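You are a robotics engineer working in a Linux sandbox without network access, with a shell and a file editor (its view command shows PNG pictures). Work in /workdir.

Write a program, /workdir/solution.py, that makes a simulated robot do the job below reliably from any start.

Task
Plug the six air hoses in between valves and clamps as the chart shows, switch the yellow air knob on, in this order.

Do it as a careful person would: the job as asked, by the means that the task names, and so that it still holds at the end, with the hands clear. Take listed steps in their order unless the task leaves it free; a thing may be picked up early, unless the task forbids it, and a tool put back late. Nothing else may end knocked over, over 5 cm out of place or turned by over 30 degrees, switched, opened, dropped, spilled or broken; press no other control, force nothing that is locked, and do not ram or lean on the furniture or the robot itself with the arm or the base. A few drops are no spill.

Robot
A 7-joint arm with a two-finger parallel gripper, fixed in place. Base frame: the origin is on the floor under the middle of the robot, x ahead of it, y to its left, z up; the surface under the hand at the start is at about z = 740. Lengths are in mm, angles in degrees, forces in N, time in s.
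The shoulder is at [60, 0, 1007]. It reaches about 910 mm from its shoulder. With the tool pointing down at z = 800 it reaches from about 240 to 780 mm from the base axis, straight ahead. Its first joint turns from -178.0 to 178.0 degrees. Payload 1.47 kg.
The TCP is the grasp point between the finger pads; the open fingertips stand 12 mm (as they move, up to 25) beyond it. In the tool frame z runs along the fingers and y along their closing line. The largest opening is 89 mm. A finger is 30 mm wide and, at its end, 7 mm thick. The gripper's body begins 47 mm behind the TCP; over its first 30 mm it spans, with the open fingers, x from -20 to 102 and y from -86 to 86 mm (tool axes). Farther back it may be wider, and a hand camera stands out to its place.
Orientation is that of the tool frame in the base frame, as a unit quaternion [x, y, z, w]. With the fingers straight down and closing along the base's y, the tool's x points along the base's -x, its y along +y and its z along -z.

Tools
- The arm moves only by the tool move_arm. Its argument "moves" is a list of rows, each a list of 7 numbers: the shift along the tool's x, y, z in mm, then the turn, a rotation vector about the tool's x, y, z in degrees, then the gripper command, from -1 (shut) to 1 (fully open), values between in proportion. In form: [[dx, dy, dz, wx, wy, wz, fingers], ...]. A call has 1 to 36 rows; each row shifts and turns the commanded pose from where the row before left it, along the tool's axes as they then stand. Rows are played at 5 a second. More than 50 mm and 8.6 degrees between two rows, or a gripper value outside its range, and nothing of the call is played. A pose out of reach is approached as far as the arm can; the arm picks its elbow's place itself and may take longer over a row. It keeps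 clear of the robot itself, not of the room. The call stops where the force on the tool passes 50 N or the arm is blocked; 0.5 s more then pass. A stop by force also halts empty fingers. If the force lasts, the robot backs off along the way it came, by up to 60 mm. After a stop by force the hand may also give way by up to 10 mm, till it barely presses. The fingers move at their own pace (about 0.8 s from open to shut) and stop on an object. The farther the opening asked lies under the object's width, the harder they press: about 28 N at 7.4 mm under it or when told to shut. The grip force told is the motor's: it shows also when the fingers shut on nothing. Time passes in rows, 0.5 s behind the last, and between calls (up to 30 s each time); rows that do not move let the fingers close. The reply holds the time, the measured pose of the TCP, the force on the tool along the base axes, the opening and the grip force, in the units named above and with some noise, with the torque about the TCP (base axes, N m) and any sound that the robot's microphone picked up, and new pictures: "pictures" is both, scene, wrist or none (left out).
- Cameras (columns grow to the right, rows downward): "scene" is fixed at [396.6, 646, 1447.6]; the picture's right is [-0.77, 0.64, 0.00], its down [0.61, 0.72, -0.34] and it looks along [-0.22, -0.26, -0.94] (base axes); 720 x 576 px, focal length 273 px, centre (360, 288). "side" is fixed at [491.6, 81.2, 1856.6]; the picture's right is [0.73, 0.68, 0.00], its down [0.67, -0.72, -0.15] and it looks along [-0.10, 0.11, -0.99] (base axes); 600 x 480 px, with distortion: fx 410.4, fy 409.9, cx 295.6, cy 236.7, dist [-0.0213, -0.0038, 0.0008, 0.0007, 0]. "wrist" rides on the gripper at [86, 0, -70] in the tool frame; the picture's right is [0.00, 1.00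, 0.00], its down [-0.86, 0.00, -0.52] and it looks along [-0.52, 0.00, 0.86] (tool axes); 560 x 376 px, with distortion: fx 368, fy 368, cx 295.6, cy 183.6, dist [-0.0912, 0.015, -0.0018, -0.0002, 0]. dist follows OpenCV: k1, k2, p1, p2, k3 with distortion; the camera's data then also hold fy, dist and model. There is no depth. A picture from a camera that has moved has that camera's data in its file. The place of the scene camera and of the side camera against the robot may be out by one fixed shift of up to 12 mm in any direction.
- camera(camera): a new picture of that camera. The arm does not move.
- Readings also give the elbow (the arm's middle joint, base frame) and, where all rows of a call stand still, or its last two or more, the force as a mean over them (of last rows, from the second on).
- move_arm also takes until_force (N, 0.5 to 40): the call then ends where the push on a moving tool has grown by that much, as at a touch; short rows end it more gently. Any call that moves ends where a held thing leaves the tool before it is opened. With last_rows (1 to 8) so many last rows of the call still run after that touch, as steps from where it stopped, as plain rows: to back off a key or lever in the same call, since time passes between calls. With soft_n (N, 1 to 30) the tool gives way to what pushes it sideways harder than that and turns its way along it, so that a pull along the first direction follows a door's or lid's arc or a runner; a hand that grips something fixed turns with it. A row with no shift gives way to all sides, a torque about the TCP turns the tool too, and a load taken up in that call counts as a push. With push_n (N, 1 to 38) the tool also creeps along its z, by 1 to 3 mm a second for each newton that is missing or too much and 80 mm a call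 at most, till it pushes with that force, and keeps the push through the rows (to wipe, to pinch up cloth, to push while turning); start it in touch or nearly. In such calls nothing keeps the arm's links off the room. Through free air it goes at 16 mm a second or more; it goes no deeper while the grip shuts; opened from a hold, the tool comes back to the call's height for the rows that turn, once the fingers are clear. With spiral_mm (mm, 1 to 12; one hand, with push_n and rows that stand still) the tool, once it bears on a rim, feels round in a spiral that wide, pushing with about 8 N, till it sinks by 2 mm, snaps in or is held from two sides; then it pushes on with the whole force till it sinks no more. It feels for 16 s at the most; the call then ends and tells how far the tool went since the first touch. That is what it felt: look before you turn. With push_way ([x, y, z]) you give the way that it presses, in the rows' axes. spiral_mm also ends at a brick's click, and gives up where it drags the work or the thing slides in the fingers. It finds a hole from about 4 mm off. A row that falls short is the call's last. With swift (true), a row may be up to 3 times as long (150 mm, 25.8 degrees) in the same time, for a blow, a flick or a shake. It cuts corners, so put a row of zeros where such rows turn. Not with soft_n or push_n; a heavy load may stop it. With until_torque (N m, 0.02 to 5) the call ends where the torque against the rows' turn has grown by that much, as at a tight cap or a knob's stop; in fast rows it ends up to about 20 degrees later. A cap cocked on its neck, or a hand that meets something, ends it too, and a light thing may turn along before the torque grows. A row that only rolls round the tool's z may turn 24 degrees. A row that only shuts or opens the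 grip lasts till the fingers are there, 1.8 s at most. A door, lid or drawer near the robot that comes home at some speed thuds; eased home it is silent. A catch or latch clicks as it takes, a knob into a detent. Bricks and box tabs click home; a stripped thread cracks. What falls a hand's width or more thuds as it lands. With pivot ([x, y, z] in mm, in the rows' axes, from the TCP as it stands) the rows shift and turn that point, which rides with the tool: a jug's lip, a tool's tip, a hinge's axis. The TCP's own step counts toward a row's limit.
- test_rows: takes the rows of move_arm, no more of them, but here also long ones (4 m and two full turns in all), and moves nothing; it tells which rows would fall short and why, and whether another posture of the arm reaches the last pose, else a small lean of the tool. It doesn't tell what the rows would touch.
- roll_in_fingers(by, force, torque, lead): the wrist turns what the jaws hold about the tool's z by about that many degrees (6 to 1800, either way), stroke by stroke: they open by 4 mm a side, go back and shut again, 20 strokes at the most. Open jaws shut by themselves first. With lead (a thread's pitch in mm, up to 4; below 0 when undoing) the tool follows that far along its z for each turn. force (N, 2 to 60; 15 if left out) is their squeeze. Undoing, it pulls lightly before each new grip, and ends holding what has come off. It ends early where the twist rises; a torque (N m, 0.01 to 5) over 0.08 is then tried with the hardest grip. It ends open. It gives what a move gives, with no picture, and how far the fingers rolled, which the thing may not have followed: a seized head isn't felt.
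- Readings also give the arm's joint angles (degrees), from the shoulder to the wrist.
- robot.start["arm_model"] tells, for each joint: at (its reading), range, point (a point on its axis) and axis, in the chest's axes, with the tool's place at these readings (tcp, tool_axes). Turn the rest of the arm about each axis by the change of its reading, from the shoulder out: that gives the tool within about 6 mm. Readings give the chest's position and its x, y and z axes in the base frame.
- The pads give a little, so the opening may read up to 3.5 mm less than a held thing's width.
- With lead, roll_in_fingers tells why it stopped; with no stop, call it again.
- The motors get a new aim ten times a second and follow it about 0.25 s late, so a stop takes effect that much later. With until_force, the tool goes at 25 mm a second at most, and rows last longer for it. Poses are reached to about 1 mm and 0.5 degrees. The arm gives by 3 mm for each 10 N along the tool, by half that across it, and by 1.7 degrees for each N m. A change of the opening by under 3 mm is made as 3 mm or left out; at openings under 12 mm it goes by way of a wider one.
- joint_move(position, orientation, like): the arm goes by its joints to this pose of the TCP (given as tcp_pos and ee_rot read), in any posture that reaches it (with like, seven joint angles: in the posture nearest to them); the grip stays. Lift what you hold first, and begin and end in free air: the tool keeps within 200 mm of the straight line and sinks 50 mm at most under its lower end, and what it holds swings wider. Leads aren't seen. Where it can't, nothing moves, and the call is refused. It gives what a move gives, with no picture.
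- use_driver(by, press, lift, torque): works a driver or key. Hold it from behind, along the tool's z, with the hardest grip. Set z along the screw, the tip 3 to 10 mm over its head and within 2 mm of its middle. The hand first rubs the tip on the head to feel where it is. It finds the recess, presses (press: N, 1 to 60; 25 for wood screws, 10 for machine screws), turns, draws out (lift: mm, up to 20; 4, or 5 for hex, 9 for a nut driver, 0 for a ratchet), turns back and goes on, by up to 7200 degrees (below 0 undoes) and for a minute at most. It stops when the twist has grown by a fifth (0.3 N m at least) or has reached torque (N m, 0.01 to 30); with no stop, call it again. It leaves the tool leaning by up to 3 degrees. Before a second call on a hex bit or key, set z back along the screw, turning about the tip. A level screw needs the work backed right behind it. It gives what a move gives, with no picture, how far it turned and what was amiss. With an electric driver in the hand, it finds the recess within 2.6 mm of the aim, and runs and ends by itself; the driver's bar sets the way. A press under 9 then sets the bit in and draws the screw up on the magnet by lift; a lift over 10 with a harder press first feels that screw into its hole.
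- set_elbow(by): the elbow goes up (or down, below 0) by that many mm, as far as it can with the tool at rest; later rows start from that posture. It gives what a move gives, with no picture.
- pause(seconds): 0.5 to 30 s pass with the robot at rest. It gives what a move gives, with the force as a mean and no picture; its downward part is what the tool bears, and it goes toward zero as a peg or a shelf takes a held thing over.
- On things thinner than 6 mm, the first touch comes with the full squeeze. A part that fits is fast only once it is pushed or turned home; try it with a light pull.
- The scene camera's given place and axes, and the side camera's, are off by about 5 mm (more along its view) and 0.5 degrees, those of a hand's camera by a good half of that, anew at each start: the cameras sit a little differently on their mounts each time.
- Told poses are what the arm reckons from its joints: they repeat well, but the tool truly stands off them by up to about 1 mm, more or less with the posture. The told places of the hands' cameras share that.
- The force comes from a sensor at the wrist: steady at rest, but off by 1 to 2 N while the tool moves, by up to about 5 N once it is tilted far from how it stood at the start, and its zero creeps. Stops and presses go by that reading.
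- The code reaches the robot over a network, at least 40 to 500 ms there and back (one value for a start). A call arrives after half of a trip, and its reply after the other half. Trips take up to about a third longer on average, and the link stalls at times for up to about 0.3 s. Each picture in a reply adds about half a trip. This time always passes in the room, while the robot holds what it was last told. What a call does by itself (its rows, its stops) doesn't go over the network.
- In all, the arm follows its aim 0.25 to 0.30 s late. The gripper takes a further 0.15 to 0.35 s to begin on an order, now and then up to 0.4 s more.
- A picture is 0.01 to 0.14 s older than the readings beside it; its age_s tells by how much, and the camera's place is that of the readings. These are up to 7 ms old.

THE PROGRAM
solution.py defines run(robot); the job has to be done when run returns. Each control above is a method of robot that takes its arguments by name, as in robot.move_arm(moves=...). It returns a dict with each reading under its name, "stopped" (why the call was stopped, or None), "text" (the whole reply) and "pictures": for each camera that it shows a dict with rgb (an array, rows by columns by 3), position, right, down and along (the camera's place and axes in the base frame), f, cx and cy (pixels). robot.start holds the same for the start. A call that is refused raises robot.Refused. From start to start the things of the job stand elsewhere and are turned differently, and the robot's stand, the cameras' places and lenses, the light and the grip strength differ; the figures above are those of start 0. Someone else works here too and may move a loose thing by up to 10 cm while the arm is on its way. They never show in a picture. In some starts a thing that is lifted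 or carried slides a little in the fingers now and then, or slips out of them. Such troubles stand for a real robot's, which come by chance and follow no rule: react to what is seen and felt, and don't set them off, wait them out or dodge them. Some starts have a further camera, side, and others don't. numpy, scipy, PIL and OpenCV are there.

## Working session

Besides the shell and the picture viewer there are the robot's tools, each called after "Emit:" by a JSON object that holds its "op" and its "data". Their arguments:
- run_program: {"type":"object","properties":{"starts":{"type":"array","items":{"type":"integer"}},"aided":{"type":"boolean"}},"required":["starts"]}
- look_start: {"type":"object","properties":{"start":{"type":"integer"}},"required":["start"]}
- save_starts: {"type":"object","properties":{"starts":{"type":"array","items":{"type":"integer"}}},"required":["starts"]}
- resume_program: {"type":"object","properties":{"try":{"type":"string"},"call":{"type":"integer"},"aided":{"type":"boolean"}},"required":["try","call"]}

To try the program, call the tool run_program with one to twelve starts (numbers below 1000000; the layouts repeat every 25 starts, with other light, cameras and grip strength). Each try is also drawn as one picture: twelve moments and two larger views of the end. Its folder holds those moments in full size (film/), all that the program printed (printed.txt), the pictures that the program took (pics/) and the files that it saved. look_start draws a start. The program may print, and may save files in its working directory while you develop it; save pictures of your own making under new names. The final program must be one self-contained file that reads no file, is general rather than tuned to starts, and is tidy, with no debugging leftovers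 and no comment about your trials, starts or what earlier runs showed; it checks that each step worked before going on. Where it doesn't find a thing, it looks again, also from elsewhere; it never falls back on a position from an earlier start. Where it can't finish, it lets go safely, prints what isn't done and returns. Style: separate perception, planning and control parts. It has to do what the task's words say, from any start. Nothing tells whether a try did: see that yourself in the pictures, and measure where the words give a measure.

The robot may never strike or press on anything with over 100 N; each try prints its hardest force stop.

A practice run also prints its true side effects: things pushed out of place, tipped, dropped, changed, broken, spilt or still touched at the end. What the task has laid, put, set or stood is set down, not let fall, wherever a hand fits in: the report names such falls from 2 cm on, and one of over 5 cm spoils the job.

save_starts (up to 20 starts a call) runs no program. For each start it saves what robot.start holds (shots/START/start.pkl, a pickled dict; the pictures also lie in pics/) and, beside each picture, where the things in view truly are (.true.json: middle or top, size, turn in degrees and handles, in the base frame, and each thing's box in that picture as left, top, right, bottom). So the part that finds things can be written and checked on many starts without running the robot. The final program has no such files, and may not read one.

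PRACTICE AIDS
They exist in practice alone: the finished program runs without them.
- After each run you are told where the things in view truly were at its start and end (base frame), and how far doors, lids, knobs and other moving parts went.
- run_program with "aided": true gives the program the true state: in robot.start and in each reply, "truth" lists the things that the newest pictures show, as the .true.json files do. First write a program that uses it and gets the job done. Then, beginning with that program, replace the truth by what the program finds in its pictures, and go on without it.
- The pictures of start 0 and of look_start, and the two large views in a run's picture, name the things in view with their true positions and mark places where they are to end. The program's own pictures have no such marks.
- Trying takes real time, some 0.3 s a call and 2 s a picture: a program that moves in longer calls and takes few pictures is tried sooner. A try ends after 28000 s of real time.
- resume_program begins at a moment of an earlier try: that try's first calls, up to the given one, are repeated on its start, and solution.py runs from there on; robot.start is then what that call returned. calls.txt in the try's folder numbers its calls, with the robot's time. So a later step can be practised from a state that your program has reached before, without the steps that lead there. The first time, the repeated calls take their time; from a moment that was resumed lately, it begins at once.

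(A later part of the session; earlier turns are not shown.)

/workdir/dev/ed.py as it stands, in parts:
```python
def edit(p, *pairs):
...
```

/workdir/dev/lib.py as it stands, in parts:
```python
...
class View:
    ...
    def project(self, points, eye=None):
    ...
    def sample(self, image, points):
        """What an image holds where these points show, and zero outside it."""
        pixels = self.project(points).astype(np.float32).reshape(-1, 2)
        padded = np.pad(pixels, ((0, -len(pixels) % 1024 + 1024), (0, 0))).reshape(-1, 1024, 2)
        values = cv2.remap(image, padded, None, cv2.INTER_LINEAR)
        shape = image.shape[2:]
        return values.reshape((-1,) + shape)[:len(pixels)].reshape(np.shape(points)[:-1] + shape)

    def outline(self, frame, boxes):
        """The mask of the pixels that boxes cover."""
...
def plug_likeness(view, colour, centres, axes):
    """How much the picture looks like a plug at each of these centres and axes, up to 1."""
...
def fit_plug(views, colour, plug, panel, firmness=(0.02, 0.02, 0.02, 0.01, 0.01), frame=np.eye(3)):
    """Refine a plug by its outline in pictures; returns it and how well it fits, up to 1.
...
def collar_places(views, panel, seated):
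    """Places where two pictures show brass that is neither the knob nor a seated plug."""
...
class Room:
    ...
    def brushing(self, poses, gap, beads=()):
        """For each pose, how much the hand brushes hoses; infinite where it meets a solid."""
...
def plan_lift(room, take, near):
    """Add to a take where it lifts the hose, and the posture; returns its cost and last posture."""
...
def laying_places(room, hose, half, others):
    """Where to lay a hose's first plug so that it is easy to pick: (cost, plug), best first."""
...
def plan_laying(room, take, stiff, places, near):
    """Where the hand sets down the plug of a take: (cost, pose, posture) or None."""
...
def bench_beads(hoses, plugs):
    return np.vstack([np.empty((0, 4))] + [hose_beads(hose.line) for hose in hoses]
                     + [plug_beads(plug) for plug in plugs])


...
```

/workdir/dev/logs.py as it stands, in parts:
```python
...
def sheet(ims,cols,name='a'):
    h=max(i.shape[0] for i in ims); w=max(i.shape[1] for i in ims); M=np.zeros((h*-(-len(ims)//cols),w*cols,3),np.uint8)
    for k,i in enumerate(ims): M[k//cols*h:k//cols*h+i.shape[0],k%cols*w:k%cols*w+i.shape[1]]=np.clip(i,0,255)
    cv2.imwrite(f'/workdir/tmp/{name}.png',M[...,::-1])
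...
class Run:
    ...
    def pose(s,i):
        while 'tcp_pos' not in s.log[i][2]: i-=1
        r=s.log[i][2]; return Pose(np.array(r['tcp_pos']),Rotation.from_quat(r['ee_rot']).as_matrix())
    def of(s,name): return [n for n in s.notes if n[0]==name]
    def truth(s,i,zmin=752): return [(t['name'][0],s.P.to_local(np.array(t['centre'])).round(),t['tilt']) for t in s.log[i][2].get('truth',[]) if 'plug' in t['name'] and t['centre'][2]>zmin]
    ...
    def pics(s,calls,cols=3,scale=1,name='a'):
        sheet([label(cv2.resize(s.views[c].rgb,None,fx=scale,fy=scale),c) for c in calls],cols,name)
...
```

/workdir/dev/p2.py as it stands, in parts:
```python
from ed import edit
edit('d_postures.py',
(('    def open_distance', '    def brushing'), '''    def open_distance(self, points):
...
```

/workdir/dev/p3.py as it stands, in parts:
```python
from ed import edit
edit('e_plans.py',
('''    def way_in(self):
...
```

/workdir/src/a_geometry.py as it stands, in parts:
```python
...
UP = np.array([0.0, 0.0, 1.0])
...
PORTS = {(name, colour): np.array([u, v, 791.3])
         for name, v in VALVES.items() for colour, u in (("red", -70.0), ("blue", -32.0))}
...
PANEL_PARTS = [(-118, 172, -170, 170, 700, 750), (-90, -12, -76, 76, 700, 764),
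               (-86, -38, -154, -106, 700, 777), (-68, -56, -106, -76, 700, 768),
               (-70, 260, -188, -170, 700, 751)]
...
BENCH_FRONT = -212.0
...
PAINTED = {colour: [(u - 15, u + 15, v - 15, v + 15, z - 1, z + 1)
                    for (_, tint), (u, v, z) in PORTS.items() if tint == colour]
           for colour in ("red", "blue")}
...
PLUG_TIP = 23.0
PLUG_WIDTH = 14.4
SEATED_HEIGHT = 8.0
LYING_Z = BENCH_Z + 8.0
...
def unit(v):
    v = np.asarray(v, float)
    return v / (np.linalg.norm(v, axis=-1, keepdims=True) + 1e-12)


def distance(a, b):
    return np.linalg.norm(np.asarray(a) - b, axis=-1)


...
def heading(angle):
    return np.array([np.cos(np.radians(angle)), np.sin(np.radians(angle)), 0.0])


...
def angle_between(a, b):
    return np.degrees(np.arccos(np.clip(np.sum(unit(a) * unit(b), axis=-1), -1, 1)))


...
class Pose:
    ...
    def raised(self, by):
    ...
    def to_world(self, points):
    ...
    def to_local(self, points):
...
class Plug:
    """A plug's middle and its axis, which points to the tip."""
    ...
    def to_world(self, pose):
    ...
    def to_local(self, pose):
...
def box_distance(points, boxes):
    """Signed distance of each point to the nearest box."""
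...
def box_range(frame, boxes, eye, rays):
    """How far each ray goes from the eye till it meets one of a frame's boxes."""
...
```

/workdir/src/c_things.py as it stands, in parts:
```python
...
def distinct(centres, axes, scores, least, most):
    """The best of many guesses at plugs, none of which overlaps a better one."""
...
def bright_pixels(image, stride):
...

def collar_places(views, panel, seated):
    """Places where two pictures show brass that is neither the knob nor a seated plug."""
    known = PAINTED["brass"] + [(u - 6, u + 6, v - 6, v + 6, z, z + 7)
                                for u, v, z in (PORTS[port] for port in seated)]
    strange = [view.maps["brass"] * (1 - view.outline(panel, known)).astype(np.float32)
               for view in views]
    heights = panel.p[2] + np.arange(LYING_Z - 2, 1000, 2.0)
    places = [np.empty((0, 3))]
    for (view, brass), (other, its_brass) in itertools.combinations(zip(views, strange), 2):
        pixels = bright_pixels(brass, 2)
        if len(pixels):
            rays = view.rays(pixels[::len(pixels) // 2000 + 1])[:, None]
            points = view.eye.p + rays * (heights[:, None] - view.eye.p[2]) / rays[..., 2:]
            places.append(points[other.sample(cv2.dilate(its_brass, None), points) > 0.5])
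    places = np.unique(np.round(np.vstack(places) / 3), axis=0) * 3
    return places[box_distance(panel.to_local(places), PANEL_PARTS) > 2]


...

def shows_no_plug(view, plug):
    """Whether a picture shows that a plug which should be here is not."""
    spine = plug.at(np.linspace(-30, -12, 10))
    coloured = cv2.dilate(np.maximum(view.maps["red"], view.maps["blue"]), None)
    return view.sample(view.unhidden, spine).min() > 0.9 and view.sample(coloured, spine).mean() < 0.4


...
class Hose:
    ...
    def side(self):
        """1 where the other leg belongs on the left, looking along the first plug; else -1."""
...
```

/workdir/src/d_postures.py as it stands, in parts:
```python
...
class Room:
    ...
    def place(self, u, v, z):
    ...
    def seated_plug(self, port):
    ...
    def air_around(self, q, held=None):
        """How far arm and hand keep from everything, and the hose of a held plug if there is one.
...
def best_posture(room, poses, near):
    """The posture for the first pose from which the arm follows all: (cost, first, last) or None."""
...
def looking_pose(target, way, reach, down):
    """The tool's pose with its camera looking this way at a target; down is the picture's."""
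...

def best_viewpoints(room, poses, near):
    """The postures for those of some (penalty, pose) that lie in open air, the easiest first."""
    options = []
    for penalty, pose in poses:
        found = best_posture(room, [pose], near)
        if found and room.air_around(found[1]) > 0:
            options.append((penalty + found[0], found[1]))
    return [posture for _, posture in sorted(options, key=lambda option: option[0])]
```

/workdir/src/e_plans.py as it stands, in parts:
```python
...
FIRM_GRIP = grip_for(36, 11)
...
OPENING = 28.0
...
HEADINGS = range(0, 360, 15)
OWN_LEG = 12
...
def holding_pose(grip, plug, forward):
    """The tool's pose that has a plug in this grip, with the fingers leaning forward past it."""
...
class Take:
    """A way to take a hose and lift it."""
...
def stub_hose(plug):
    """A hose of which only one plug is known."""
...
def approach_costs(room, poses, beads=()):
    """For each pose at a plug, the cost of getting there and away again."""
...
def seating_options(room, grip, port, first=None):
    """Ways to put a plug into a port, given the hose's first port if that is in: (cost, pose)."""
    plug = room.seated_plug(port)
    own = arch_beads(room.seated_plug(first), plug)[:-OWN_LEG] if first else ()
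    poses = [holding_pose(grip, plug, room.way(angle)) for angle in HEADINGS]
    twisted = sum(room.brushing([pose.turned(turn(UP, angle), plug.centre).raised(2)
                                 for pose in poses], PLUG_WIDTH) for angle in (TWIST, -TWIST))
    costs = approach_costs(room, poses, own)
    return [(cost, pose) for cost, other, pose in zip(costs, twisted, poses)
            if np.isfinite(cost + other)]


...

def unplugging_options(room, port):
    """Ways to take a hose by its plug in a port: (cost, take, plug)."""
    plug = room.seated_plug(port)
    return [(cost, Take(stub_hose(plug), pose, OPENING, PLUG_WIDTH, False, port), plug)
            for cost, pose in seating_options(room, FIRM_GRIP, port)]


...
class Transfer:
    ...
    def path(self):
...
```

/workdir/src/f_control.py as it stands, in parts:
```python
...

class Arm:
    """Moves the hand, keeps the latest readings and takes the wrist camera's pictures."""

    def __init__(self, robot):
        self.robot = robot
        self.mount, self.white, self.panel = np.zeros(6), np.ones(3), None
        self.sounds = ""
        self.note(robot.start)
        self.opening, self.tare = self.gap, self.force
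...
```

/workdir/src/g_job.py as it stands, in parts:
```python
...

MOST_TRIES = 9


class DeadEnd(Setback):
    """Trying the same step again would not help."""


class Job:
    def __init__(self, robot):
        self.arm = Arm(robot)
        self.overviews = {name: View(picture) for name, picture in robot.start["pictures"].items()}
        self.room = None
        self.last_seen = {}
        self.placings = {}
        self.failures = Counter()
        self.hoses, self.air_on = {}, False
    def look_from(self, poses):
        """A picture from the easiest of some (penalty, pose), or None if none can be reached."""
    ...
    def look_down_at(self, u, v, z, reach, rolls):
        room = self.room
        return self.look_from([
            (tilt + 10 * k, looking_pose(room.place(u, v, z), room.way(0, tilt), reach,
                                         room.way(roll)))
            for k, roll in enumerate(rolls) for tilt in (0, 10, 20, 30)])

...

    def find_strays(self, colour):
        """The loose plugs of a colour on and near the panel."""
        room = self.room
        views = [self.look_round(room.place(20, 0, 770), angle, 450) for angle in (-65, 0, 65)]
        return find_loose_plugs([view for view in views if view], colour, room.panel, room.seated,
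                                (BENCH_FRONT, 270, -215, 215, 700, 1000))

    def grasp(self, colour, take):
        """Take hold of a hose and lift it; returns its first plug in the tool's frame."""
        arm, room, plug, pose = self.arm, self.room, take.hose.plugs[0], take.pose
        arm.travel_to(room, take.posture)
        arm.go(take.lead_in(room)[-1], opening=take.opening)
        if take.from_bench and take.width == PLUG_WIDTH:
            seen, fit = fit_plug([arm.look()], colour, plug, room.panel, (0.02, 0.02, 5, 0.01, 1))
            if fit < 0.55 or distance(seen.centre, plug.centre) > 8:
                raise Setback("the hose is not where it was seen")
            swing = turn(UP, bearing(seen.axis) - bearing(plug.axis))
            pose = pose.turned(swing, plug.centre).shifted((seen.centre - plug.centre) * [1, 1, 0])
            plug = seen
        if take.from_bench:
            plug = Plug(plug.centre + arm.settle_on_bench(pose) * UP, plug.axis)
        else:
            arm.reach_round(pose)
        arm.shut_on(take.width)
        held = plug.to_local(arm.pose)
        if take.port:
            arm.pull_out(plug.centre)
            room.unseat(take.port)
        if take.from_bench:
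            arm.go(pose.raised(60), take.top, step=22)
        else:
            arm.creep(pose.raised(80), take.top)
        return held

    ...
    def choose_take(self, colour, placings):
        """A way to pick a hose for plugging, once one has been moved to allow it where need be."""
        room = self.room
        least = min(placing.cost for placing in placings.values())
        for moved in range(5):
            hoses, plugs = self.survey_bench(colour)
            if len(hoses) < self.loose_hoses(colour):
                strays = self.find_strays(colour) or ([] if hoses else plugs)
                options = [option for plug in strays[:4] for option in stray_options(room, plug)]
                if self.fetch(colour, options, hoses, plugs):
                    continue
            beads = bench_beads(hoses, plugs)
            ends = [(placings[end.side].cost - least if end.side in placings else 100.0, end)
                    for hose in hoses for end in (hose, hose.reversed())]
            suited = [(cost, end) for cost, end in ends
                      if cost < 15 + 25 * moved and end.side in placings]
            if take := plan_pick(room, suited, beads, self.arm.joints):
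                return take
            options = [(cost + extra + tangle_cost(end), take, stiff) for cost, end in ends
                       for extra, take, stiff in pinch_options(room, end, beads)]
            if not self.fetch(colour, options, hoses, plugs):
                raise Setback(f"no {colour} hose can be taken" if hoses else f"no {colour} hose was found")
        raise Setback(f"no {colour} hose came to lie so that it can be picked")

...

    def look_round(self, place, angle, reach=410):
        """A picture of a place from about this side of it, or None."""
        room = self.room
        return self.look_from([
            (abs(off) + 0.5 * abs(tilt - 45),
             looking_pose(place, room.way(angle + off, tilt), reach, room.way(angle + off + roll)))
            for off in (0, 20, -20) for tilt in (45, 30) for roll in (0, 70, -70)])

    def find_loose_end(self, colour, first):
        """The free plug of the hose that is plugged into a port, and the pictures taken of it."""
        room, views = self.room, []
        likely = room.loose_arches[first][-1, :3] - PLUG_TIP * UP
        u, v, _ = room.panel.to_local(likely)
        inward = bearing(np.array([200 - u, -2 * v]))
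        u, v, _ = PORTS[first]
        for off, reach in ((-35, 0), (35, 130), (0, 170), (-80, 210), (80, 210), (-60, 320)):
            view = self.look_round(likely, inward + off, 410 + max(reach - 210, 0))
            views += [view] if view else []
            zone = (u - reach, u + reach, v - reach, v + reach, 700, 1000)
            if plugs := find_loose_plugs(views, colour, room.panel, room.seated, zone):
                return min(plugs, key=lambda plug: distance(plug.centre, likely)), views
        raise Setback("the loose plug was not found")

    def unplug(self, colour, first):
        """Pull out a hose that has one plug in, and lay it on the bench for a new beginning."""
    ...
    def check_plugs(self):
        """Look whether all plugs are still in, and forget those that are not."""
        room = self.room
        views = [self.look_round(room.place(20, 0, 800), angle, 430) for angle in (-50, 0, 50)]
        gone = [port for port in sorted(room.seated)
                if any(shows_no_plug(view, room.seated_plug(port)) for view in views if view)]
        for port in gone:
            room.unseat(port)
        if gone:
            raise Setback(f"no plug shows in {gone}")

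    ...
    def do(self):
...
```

View /workdir/runs/022_start0/film.png

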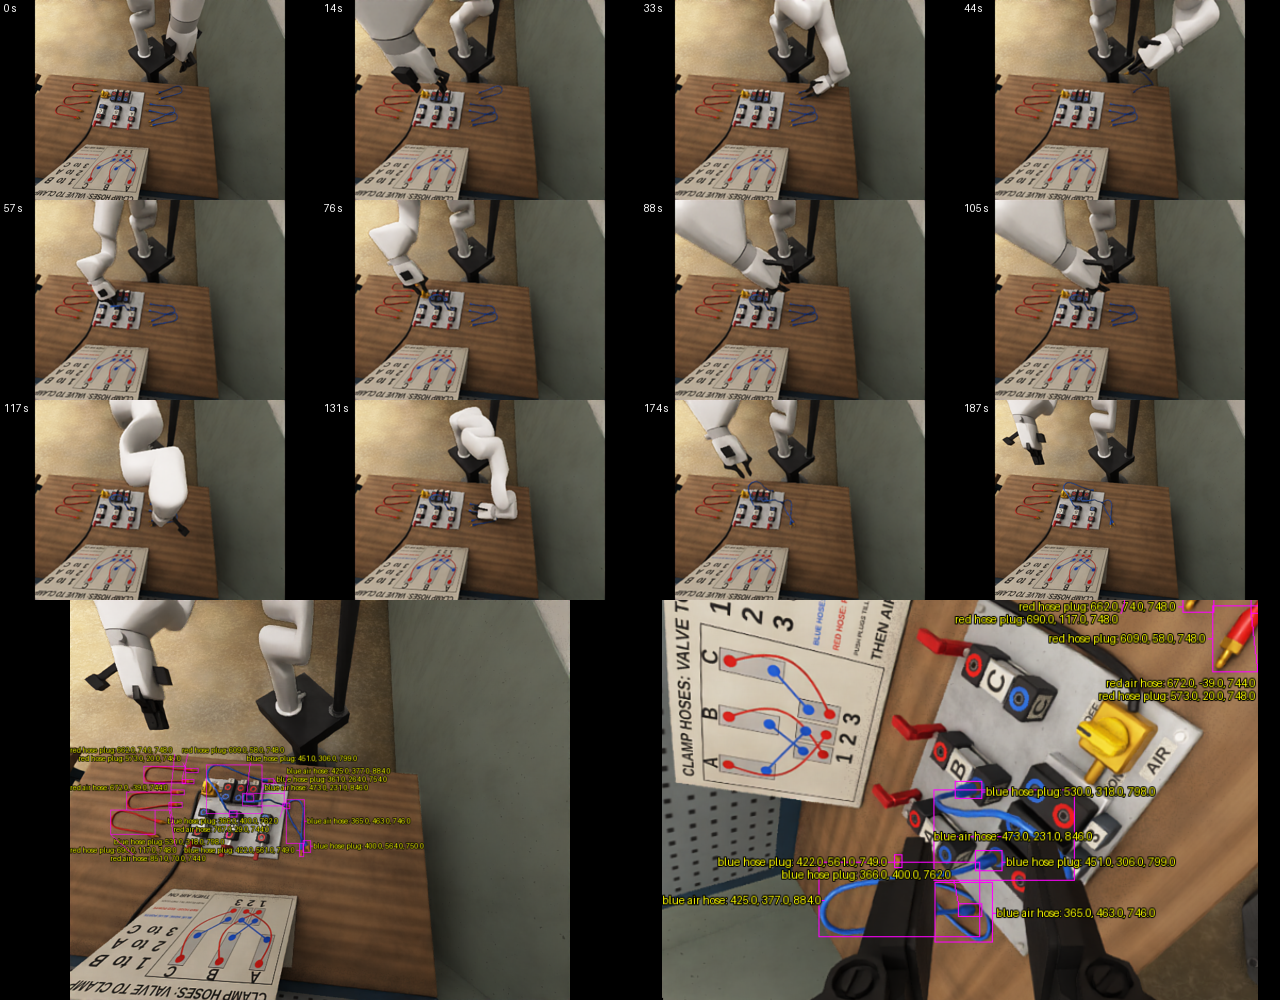

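```bash
cd /workdir/dev; python3 - <<'EOF'
from logs import *
r=Run('022_start0')
for n in r.of('find_loose_plugs'): print(n[1],n[2][4],[r.P.to_local(p.centre) for p in n[3]])
r.pics([20,22,24,26],2,1.4)
n=r.of('plan_fetch')[0]; room,options=n[2][:2]; print(len(options),n[3])
for c,take,stiff in sorted(options,key=lambda o:o[0])[:6]:
    l=plan_lift(room,take,n[2][4]); print(round(c),room.brushing([take.pose.raised(3)],take.opening),l and l[0])
    if l:
        own = bench_beads([take.hose], take.hose.plugs); beads=n[2][2]
        pl=laying_places(room,take.hose,1,beads); print(len(pl),take.hose.side,plan_laying(room,take,stiff,pl,l[1]))
EOF
```

```text
21 (np.float64(33.0), np.float64(33.0), np.float64(0.0), np.float64(0.0), 700, 1000) []
23 (np.float64(-97.0), np.float64(163.0), np.float64(-130.0), np.float64(130.0), 700, 1000) []
25 (np.float64(-137.0), np.float64(203.0), np.float64(-170.0), np.float64(170.0), 700, 1000) []
27 (np.float64(-177.0), np.float64(243.0), np.float64(-210.0), np.float64(210.0), 700, 1000) [array([-24.9, 220.9, 749.4]), array([-24.9, 220.7, 749.4]), array([-24.9, 220.8, 749.4]), array([ 27.4, 221.9, 749.3]), array([ 27.4, 221.9, 749.3]), array([ 27.4, 221.8, 749.3]), array([ 22.2, 218.9, 756.2])]
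33 (np.float64(33.0), np.float64(33.0), np.float64(0.0), np.float64(0.0), 700, 1000) []
35 (np.float64(-97.0), np.float64(163.0), np.float64(-130.0), np.float64(130.0), 700, 1000) []
37 (np.float64(-137.0), np.float64(203.0), np.float64(-170.0), np.float64(170.0), 700, 1000) []
39 (np.float64(-177.0), np.float64(243.0), np.float64(-210.0), np.float64(210.0), 700, 1000) [array([-24.6, 221. , 749.6]), array([-24.6, 221. , 749.6]), array([-24.6, 221. , 749.6]), array([ 27.8, 221.8, 749.2]), array([ 27.8, 221.8, 749.3])]
0 None
```

View /workdir/tmp/a.png

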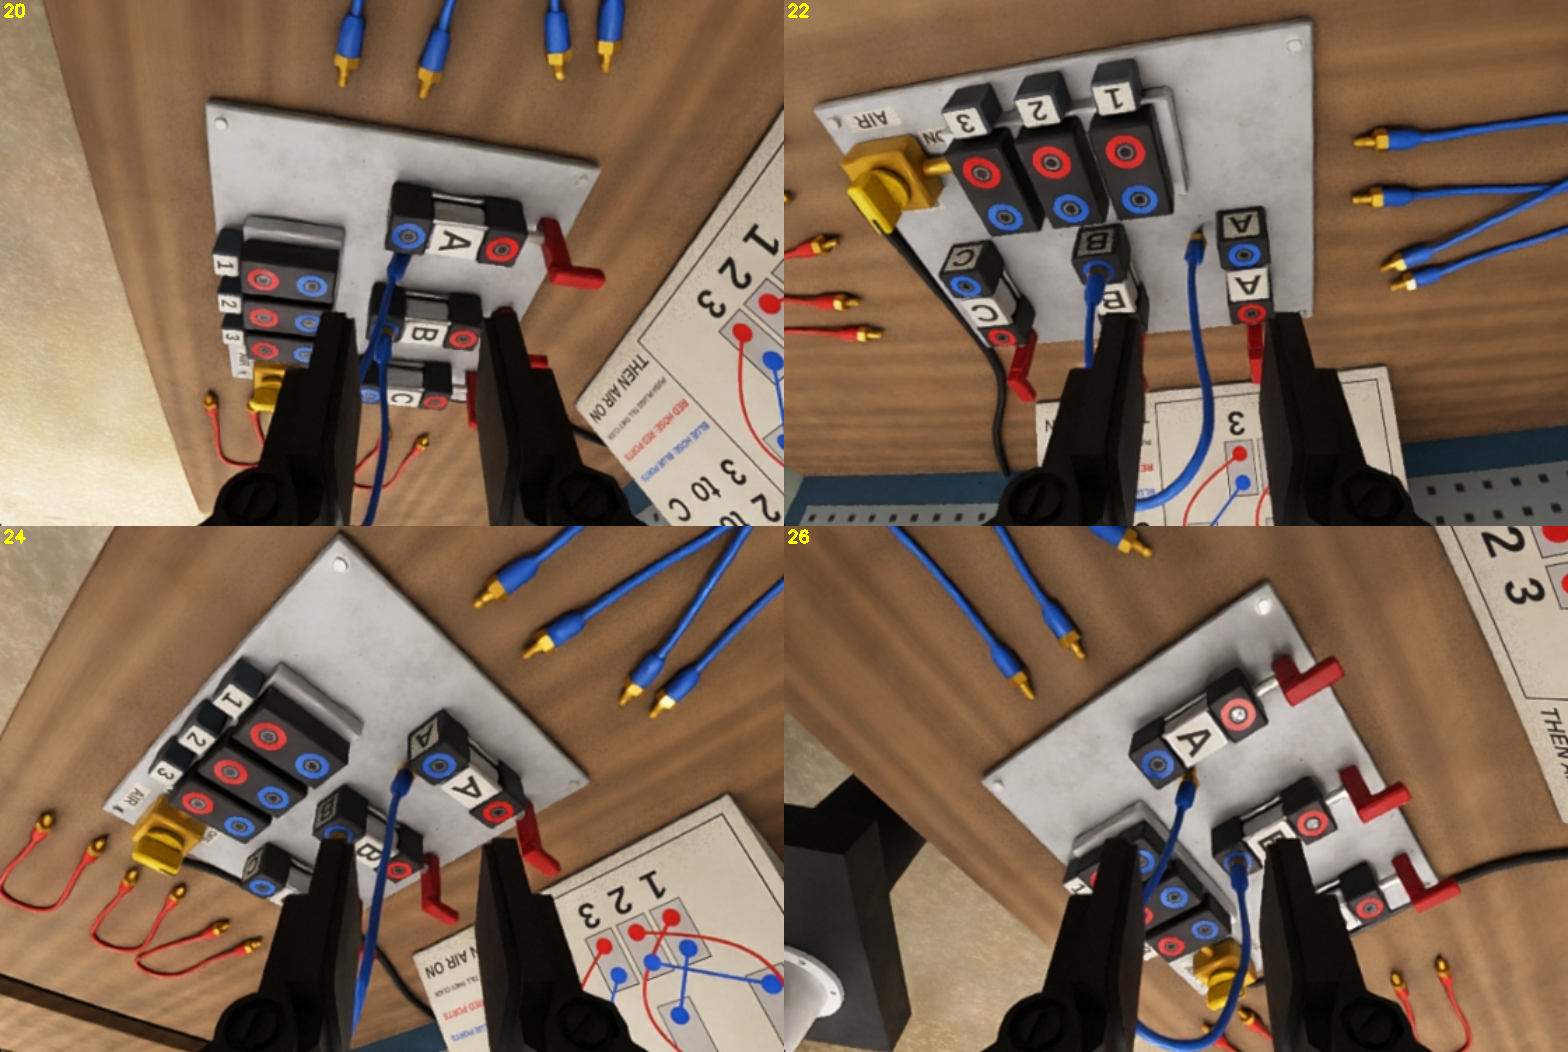

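```bash
cd /workdir/dev; python3 - <<'EOF'
from logs import *
r=Run('022_start0'); c=r.P.to_world([35,76,773.])
ims=[]
for k in (20,22,24,26):
    v=r.views[k]; x,y=v.project(c).round().astype(int); sl=np.s_[y-25:y+25,x-25:x+25]
    ims.append(cv2.resize(v.rgb[sl]*1.5,None,fx=7,fy=7,interpolation=cv2.INTER_NEAREST))
for k in (20,22,24,26):
    v=r.views[k]; x,y=v.project(c).round().astype(int); sl=np.s_[y-25:y+25,x-25:x+25]
    ims.append(cv2.resize(255*np.dstack([v.maps['brass'],v.maps['brass'],v.maps['blue']])[sl],None,fx=7,fy=7,interpolation=cv2.INTER_NEAREST))
sheet(ims,4)
vs=[r.views[k] for k in (20,22,24,26)]
cp=r.P.to_local(collar_places(vs,r.P,{('B','blue')})); print(cp[distance(cp,[35,76,773])<30])
for t in (0,):
    p,f=fit_plug(vs,'blue',Plug(c,-UP),r.P); print(r.P.to_local(p.centre),p.axis@r.P.R,f,[plug_likeness(v,'blue',p.centre[None],p.axis[None]) for v in vs])
EOF
```

```text
[[ 27.7  82.2 768.5]
 [ 27.7  82.2 771.5]
 [ 29.8  80.  765.5]
 [ 29.8  80.  768.5]
 [ 31.9  82.1 768.5]
 [ 29.8  75.8 762.5]
 [ 31.9  77.9 759.5]
 [ 31.9  77.9 762.5]
 [ 31.9  77.9 765.5]
 [ 34.   80.  762.5]
 [ 34.   80.  765.5]
 [ 34.   75.8 756.5]
 [ 34.   75.8 759.5]
 [ 34.   75.8 762.5]
 [ 36.2  77.9 756.5]
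 [ 36.2  77.9 759.5]
 [ 38.3  80.  756.5]
 [ 38.3  80.  759.5]
 [ 38.3  80.  762.5]
 [ 36.2  73.7 756.5]
 [ 36.2  73.7 759.5]
 [ 38.3  75.8 753.5]
 [ 38.3  75.8 756.5]
 [ 40.4  77.9 756.5]
 [ 42.5  80.  753.5]
 [ 42.5  80.  756.5]
 [ 38.3  71.5 756.5]
 [ 40.4  73.6 753.5]
 [ 42.5  75.8 753.5]]
[ 34.3  75.4 774.7] [ 0.2  0.1 -1. ] 0.7757643534415882 [array([0.5], dtype=float32), array([0.9], dtype=float32), array([0.6], dtype=float32), array([1.], dtype=float32)]
```

View /workdir/tmp/a.png

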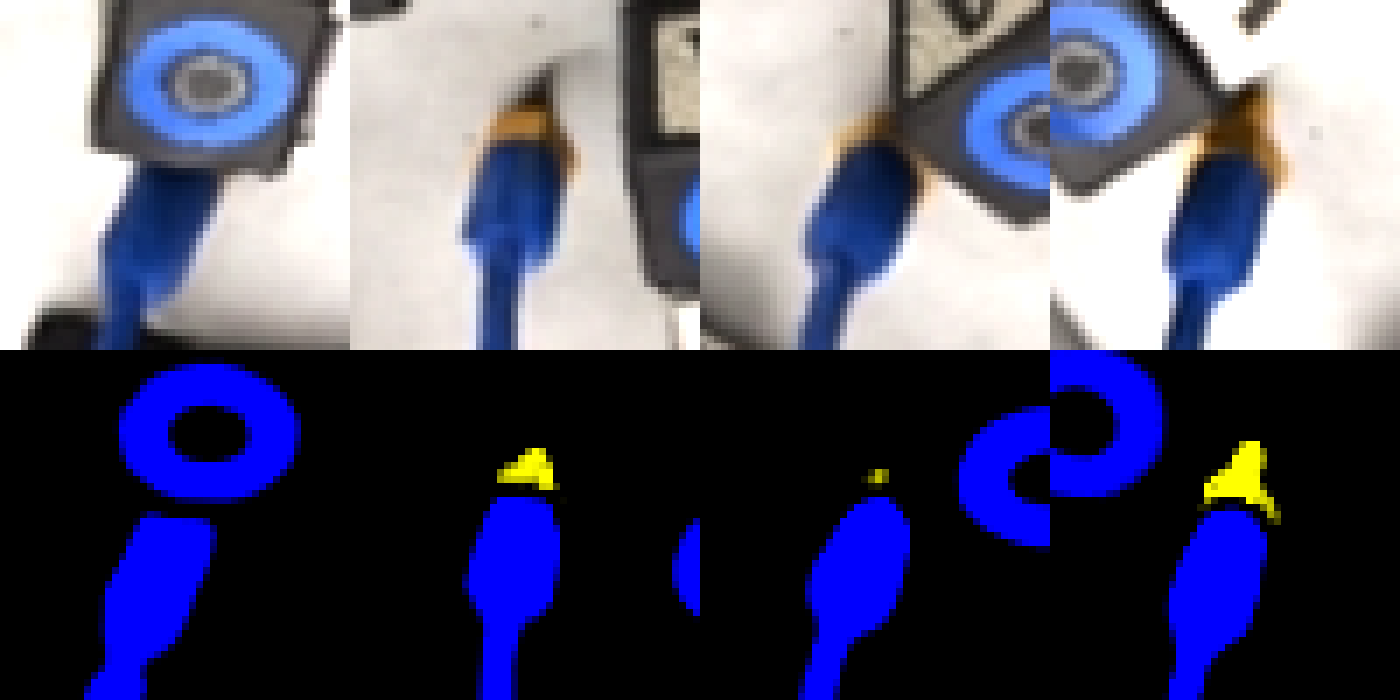

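```bash
cd /workdir/dev; cat > /tmp/e.py <<'EOF'
import sys; sys.path.insert(0,'/workdir/dev')
from ed import edit
edit('c_things.py',
(('def collar_places','def shows_no_plug'),'''def common_places(views, images, panel, zone):
    """Places in a zone that are bright in the images of two views."""
    heights = panel.p[2] + np.arange(LYING_Z - 2, 1000, 2.0)
    places = [np.empty((0, 3))]
    for (view, image), (other, its_image) in itertools.combinations(zip(views, images), 2):
        pixels = bright_pixels(image, 2)
        if len(pixels):
            rays = view.rays(pixels[::len(pixels) // 2000 + 1])[:, None]
            points = view.eye.p + rays * (heights[:, None] - view.eye.p[2]) / rays[..., 2:]
            places.append(points[other.sample(cv2.dilate(its_image, None), points) > 0.5])
    places = np.unique(np.round(np.vstack(places) / 3), axis=0) * 3
    local = panel.to_local(places)
    places = places[(box_distance(local, PANEL_PARTS) > 2) & (box_distance(local, [zone]) < 0)]
    return places[::len(places) // 800 + 1]


def plug_hints(views, colour, panel, seated, zone):
    """Places where a loose plug may have its collar or its thick sleeve, and that part's station."""
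    rims = [(u - 6, u + 6, v - 6, v + 6, z, z + 7) for u, v, z in (PORTS[port] for port in seated)]
    brass = [view.maps["brass"] * (view.outline(panel, PAINTED["brass"] + rims) == 0)
             for view in views]
    disc = cv2.getStructuringElement(cv2.MORPH_ELLIPSE, (9, 9))
    thick = [cv2.erode(view.maps[colour], disc) for view in views]
    collars, sleeves = (common_places(views, images, panel, zone) for images in (brass, thick))
    return np.vstack([collars, sleeves]), np.repeat([6.0, -9.0], [len(collars), len(sleeves)])


def lies_flat(centres, axes):
    return (axes[..., 2] > -0.4) & (centres[..., 2] < LYING_Z + 16)


def find_loose_plugs(views, colour, panel, seated, zone, flat=True):
    """The plugs of a colour in a zone but in no port, from pictures from different sides.

    Those that lie flat count only if flat is set.
    """
    homes = np.reshape([panel.to_world(PORTS[port]) + SEATED_HEIGHT * UP for port in seated], (-1, 3))

    def wanted(centres, axes):
        apart = distance(centres[..., None, :], homes).min(axis=-1, initial=99)
        return (apart > 14) & (flat | ~lies_flat(centres, axes))

    places, stations = plug_hints(views, colour, panel, seated, zone)
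    ways = np.array([np.sin(tilt) * heading(angle) - np.cos(tilt) * UP
                     for tilt in np.radians(np.arange(0.1, 140, 10))
                     for angle in np.arange(0, 360, 10 / np.sin(tilt))])
    axes = np.tile(ways, (len(places), 1))
    centres = (places[:, None] - stations[:, None, None] * ways).reshape(-1, 3)
    for station in (-30, -15):
        kept = sum(view.sample(view.maps[colour], centres + station * axes) > 0.5 for view in views) > 1
        centres, axes = centres[kept], axes[kept]
    kept = wanted(centres, axes)
    centres, axes = centres[kept], axes[kept]
    scores = np.sort([plug_likeness(view, colour, centres, axes) for view in views], axis=0)
    fits = [fit_plug(views, colour, guess, panel)
            for guess in distinct(centres, axes, scores[-2:].mean(axis=0), 0.55, 7)]
    return [plug for plug, fit in sorted(fits, key=lambda pair: -pair[1])
            if fit > 0.62 and wanted(plug.centre, plug.axis)]


'''))
edit('d_postures.py',
(('def best_viewpoints',None),'''def best_viewpoints(room, poses, near):
    """The postures for those of some (penalty, pose) that lie in open air, the easiest first."""
    options = []
    for penalty, pose in sorted(poses, key=lambda pair: pair[0]):
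        if len(options) > 2 and penalty > min(cost for cost, _ in options) - 25:
            break
        found = best_posture(room, [pose], near)
        if found and room.air_around(found[1]) > 0:
            options.append((penalty + found[0], found[1]))
    return [posture for _, posture in sorted(options, key=lambda option: option[0])]


def side_views(room, place, earlier, reach):
    """Poses to see a plug near a place from a new side and past the panel's parts: (penalty, pose)."""
    spots = place + np.array([15 * heading(angle) - depth * UP
                              for angle in range(0, 360, 60) for depth in (0, 12)])
    spots = spots[box_distance(room.panel.to_local(spots), PANEL_PARTS) > 0]
    poses = []
    for angle, tilt in itertools.product(range(-140, 141, 20), (30, 42, 54)):
        way = room.way(angle, tilt)
        eye = place - reach * way
        hidden = box_range(room.panel, PANEL_PARTS, eye, unit(spots - eye)) < distance(spots, eye)
        apart = [angle_between(way, view.eye.R[:, 2]) for view in earlier]
        penalty = (15 * hidden.sum() + abs(tilt - 50) + 4 * max(50 - min(apart, default=50), 0)
                   + 2 * max(max(apart, default=0) - 90, 0))
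        poses += [(penalty, looking_pose(place, way, reach, room.way(angle + roll)))
                  for roll in (0, 70, -70)]
    return poses
'''))
edit('e_plans.py',
('''    plug = room.seated_plug(port)
    return [(cost, Take(stub_hose(plug), pose, OPENING, PLUG_WIDTH, False, port), plug)
            for cost, pose in seating_options(room, FIRM_GRIP, port)]
''','''    plug = room.seated_plug(port)
    poses = [holding_pose(FIRM_GRIP, plug, room.way(angle)) for angle in HEADINGS]
    costs = approach_costs(room, poses, room.loose_arches[port][OWN_LEG:])
    return [(cost, Take(stub_hose(plug), pose, OPENING, PLUG_WIDTH, False, port), plug)
            for cost, pose in zip(costs, poses) if np.isfinite(cost)]
'''))
edit('g_job.py',
(('    def find_strays','    def grasp'),'''    def look_round(self, place, views, reach=410):
        """Add to some pictures of a place one from another side."""
        view = self.look_from(side_views(self.room, place, views, reach))
        return views + [view] if view else views

    def survey_panel(self):
        views = []
        for _ in range(3):
            views = self.look_round(self.room.place(20, 0, 800), views, 440)
        return views

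    def find_strays(self, colour, hoses):
        """The loose plugs of a colour on and near the panel that belong to none of these hoses."""
        room, known = self.room, bench_beads([], [plug for hose in hoses for plug in hose.plugs])
        plugs = find_loose_plugs(self.survey_panel(), colour, room.panel, room.seated,
                                 (BENCH_FRONT, 270, -215, 215, 700, 1000))
        return [plug for plug in plugs if distance(known[:, :3], plug.centre).min(initial=99) > 12]

'''),
('self.find_strays(colour) or','self.find_strays(colour, hoses) or'),
(('    def look_round(self, place, angle','    def unplug'),'''    def find_loose_end(self, colour, first):
        """The free plug of the hose that is plugged into a port, and the pictures taken of it.

        The hose is too stiff to let that plug lie flat, as those on the bench do.
        """
        room, (u, v, _) = self.room, PORTS[first]
        likely = room.loose_arches[first][-1, :3] - PLUG_TIP * UP
        views = self.look_round(likely, [])
        for reach in (170, 210, 250, 320):
            views = self.look_round(likely, views, 410 + max(reach - 210, 0))
            zone = (u - reach, u + reach, v - reach, v + reach, 700, 1000)
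            if plugs := find_loose_plugs(views, colour, room.panel, room.seated, zone, flat=False):
                return min(plugs, key=lambda plug: distance(plug.centre, likely)), views
        raise DeadEnd("the loose plug was not found")

'''),
('''        room = self.room
        views = [self.look_round(room.place(20, 0, 800), angle, 430) for angle in (-50, 0, 50)]
''','''        room, views = self.room, self.survey_panel()
'''),
('for view in views if view)]\n        for port in gone','for view in views)]\n        for port in gone'),
(('\nMOST_TRIES','class Job'),'''
MOST_TRIES = 9


'''))
edit('f_control.py',
('''class Arm:''','''class DeadEnd(Setback):
    """Trying the same step again would not help."""


class Arm:'''))
EOF
python3 /tmp/e.py; ./mk.sh tap.py; cat > t14.py <<'EOF'
from logs import *
import time
for run in sys.argv[1:] if (sys:=__import__('sys')).argv[1:] else ['022_start0','019_start0','019_start1','019_start15','019_start17']:
    r=Run(run)
    for n in r.of('find_loose_plugs'):
        vs=[r.views[c] for _,c in n[2][0]]
        if len(vs)<2: continue
        _,colour,P,seated,zone=n[2][:5]; flat=zone[0]==BENCH_FRONT
        if not flat: u,v=(zone[0]+zone[1])/2,(zone[2]+zone[3])/2; w=max((zone[1]-zone[0])/2,170); zone=(u-w,u+w,v-w,v+w,700,1000)
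        t=time.time(); ps=find_loose_plugs(vs,colour,P,seated,zone,flat); t=time.time()-t
        tr={tuple(p):tl for v in vs for c,p,tl in r.truth(v.call) if c==colour[0] and min([distance(p,PORTS[s]+8*UP) for s in seated]+[99])>6}
        print(run,n[1],len(vs),flat,'%.1fs'%t,[(P.to_local(p.centre).round().astype(int).tolist(),round(angle_between(p.axis,-UP)),round(fit_plug(vs,colour,p,P)[1],2)) for p in ps],'TRUE',[(np.array(k,int).tolist(),t) for k,t in tr.items()][:3])
EOF
python3 t14.py
```

```text
022_start0 23 2 False 0.3s [([34, 75, 776], 14, 0.79)] TRUE [([35, 76, 773], 16)]
022_start0 25 3 False 0.4s [([34, 75, 775], 14, 0.78)] TRUE [([35, 76, 773], 16)]
022_start0 27 4 False 2.3s [([34, 75, 775], 14, 0.78), ([34, 75, 775], 15, 0.77)] TRUE [([35, 76, 773], 16)]
022_start0 35 2 False 0.1s [([35, 75, 776], 15, 0.87)] TRUE [([35, 76, 773], 16)]
022_start0 37 3 False 0.2s [([35, 75, 776], 15, 0.87)] TRUE [([35, 76, 773], 16)]
022_start0 39 4 False 0.2s [([35, 75, 776], 15, 0.87)] TRUE [([35, 76, 773], 16)]
019_start0 108 2 False 1.1s [([29, 53, 764], 61, 0.89), ([29, 53, 764], 61, 0.89), ([29, 53, 763], 62, 0.89), ([55, 16, 796], 107, 0.87), ([55, 16, 796], 107, 0.87), ([56, 17, 796], 106, 0.87), ([39, 62, 833], 84, 0.67)] TRUE [([30, 52, 762], 66), ([55, 16, 796], 109), ([40, 74, 774], 12)]
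019_start0 125 2 False 1.0s [([60, 17, 796], 105, 0.83), ([60, 17, 796], 105, 0.83), ([61, 18, 796], 98, 0.81), ([45, 48, 763], 60, 0.75), ([45, 48, 763], 61, 0.75), ([39, 67, 836], 84, 0.64), ([38, 68, 837], 89, 0.64)] TRUE [([45, 47, 763], 65), ([60, 17, 796], 108), ([45, 81, 762], 66)]
019_start0 137 2 False 1.1s [([51, 41, 763], 65, 0.86), ([51, 42, 763], 65, 0.86), ([51, 42, 763], 66, 0.86), ([76, 16, 796], 103, 0.85), ([76, 16, 796], 102, 0.85), ([76, 16, 796], 102, 0.85)] TRUE [([52, 41, 762], 68), ([76, 16, 796], 109), ([45, 82, 762], 66)]
019_start0 155 2 False 1.2s [([39, 62, 763], 59, 0.8), ([39, 62, 763], 58, 0.8), ([39, 62, 763], 57, 0.8), ([27, 75, 824], 56, 0.7), ([14, 58, 815], 36, 0.65)] TRUE [([39, 61, 763], 63), ([69, 29, 759], 92), ([80, 86, 760], 72)]
019_start0 162 2 False 1.1s [([39, 61, 763], 62, 0.82), ([39, 61, 764], 62, 0.82), ([21, 54, 805], 41, 0.7), ([40, 70, 817], 71, 0.66)] TRUE [([39, 61, 763], 63), ([69, 29, 759], 92), ([80, 86, 760], 72)]
019_start1 43 2 False 0.3s [([12, 44, 775], 17, 0.79)] TRUE [([12, 45, 773], 17)]
019_start1 57 2 False 0.3s [([4, 41, 770], 38, 0.85), ([4, 41, 770], 38, 0.85)] TRUE [([4, 42, 769], 41)]
019_start1 69 2 False 0.3s [([4, -5, 760], 59, 0.88)] TRUE [([1, -5, 761], 76)]
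019_start1 71 3 False 1.6s [([3, -4, 762], 64, 0.89), ([-26, 48, 812], 47, 0.63)] TRUE [([1, -5, 761], 76)]
019_start1 73 4 False 1.9s [([9, -1, 757], 33, 0.86)] TRUE [([1, -5, 761], 76)]
019_start1 76 5 False 3.0s [] TRUE [([1, -5, 761], 76)]
019_start1 82 2 False 0.5s [] TRUE [([1, -5, 761], 76)]
019_start1 89 2 False 0.6s [] TRUE [([1, -5, 761], 76)]
019_start1 96 2 False 0.4s [] TRUE [([1, -5, 761], 76)]
019_start15 56 2 False 0.6s [([43, 51, 775], 1, 0.8)] TRUE [([42, 52, 773], 2)]
019_start15 141 2 False 0.3s [([-30, 103, 774], 8, 0.85), ([-30, 103, 774], 8, 0.85)] TRUE []
019_start15 225 2 False 0.2s [([3, 51, 775], 8, 0.83)] TRUE [([2, 52, 773], 8)]
019_start15 227 3 False 1.7s [([3, 52, 775], 8, 0.85), ([3, 52, 775], 8, 0.85), ([3, 52, 775], 8, 0.85), ([3, 52, 776], 9, 0.85), ([3, 52, 776], 9, 0.85), ([6, 44, 765], 9, 0.85)] TRUE [([2, 52, 773], 8)]
019_start15 240 2 False 0.3s [([7, 39, 772], 25, 0.87), ([7, 39, 772], 25, 0.87)] TRUE [([5, 39, 771], 28)]
019_start15 242 3 False 1.6s [([7, 38, 771], 24, 0.9), ([7, 38, 771], 24, 0.9), ([7, 38, 771], 24, 0.9), ([7, 39, 771], 24, 0.9), ([20, 14, 747], 11, 0.77), ([26, 9, 817], 14, 0.71)] TRUE [([5, 39, 771], 28)]
019_start15 255 2 False 0.9s [([-6, 57, 780], 63, 0.73), ([20, 27, 859], 49, 0.71), ([24, 11, 820], 23, 0.68)] TRUE [([0, 45, 766], 49), ([32, -2, 806], 6)]
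019_start15 257 3 False 1.5s [([0, 45, 768], 47, 0.78), ([0, 45, 768], 47, 0.78), ([-5, 52, 778], 44, 0.75), ([14, 23, 747], 27, 0.68), ([28, 4, 815], 15, 0.79)] TRUE [([0, 45, 766], 49), ([32, -2, 806], 6)]
019_start15 259 4 False 2.3s [([1, 46, 768], 47, 0.84), ([1, 46, 768], 47, 0.84), ([1, 45, 768], 47, 0.84), ([1, 45, 768], 47, 0.84), ([1, 45, 768], 47, 0.84)] TRUE [([0, 45, 766], 49), ([32, -2, 806], 6)]
019_start15 264 2 False 0.5s [([-12, 0, 791], 14, 0.79), ([29, 5, 815], 24, 0.79), ([-3, 53, 775], 60, 0.77)] TRUE [([0, 45, 766], 49), ([32, -2, 806], 6)]
019_start15 266 3 False 1.4s [([0, 46, 768], 45, 0.81), ([0, 45, 768], 46, 0.81), ([0, 45, 768], 46, 0.81), ([27, 3, 814], 24, 0.75), ([13, 15, 742], 23, 0.67)] TRUE [([0, 45, 766], 49), ([32, -2, 806], 6)]
019_start15 272 2 False 0.4s [([29, 5, 816], 22, 0.8), ([-3, 54, 775], 60, 0.77), ([-4, 55, 776], 60, 0.77)] TRUE [([0, 45, 766], 49), ([32, -2, 806], 6)]
019_start15 274 3 False 1.4s [([0, 46, 768], 46, 0.83), ([0, 46, 769], 46, 0.83), ([0, 46, 768], 46, 0.83), ([30, 2, 813], 18, 0.79), ([26, 3, 815], 23, 0.8)] TRUE [([0, 45, 766], 49), ([32, -2, 806], 6)]
019_start15 276 4 False 2.4s [([1, 45, 768], 46, 0.86), ([1, 45, 768], 46, 0.86), ([1, 45, 768], 46, 0.86), ([1, 45, 768], 46, 0.86)] TRUE [([0, 45, 766], 49), ([32, -2, 806], 6)]
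019_start17 42 2 False 0.1s [([54, -17, 800], 18, 0.71)] TRUE [([54, -16, 799], 18)]
019_start17 44 3 False 0.4s [([54, -18, 800], 18, 0.7)] TRUE [([54, -16, 799], 18)]
019_start17 84 2 False 0.3s [([56, -17, 800], 17, 0.79)] TRUE [([56, -17, 799], 19)]
019_start17 86 3 False 1.4s [([56, -17, 800], 17, 0.79), ([56, -17, 800], 18, 0.79), ([56, -17, 800], 18, 0.79)] TRUE [([56, -17, 799], 19)]
019_start17 180 2 False 0.5s [([51, -29, 774], 13, 0.78)] TRUE [([51, -29, 773], 13)]
019_start17 183 3 False 1.4s [([51, -29, 774], 13, 0.8), ([51, -29, 774], 13, 0.8), ([51, -29, 774], 13, 0.81)] TRUE [([51, -29, 773], 13)]
019_start17 258 2 False 0.4s [([17, 48, 775], 2, 0.79), ([17, 47, 774], 3, 0.79)] TRUE [([16, 50, 774], 4)]
019_start17 260 3 False 1.4s [([17, 49, 775], 3, 0.79), ([16, 49, 775], 3, 0.79)] TRUE [([16, 50, 774], 4)]
019_start17 317 2 False 0.3s [([-143, 12, 763], 6, 0.77), ([-105, 28, 844], 12, 0.69)] TRUE [([-143, 13, 764], 4)]
019_start17 319 3 False 1.4s [([-143, 12, 763], 6, 0.78), ([-143, 12, 763], 6, 0.78)] TRUE [([-143, 13, 764], 4)]
019_start17 383 2 False 0.2s [([27, -35, 775], 9, 0.78)] TRUE [([27, -34, 774], 10)]
019_start17 400 2 False 0.9s [([8, -29, 764], 65, 0.84), ([8, -29, 764], 65, 0.84), ([8, -29, 764], 65, 0.84)] TRUE [([11, -88, 759], 94), ([9, -29, 763], 63)]
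019_start17 406 2 False 0.4s [([6, -31, 766], 69, 0.78), ([6, -31, 766], 69, 0.78)] TRUE [([11, -88, 759], 94), ([9, -29, 763], 63)]
019_start17 411 2 False 0.6s [([7, -30, 765], 68, 0.83), ([7, -30, 765], 68, 0.83)] TRUE [([11, -88, 759], 94), ([9, -29, 763], 63)]
019_start17 416 2 False 0.4s [([6, -30, 765], 68, 0.82), ([6, -30, 765], 68, 0.82)] TRUE [([11, -88, 759], 94), ([9, -29, 763], 63)]
019_start17 421 2 False 0.6s [([7, -30, 765], 68, 0.83), ([7, -30, 765], 68, 0.83), ([7, -30, 765], 68, 0.83)] TRUE [([11, -88, 759], 94), ([9, -29, 763], 63)]
```

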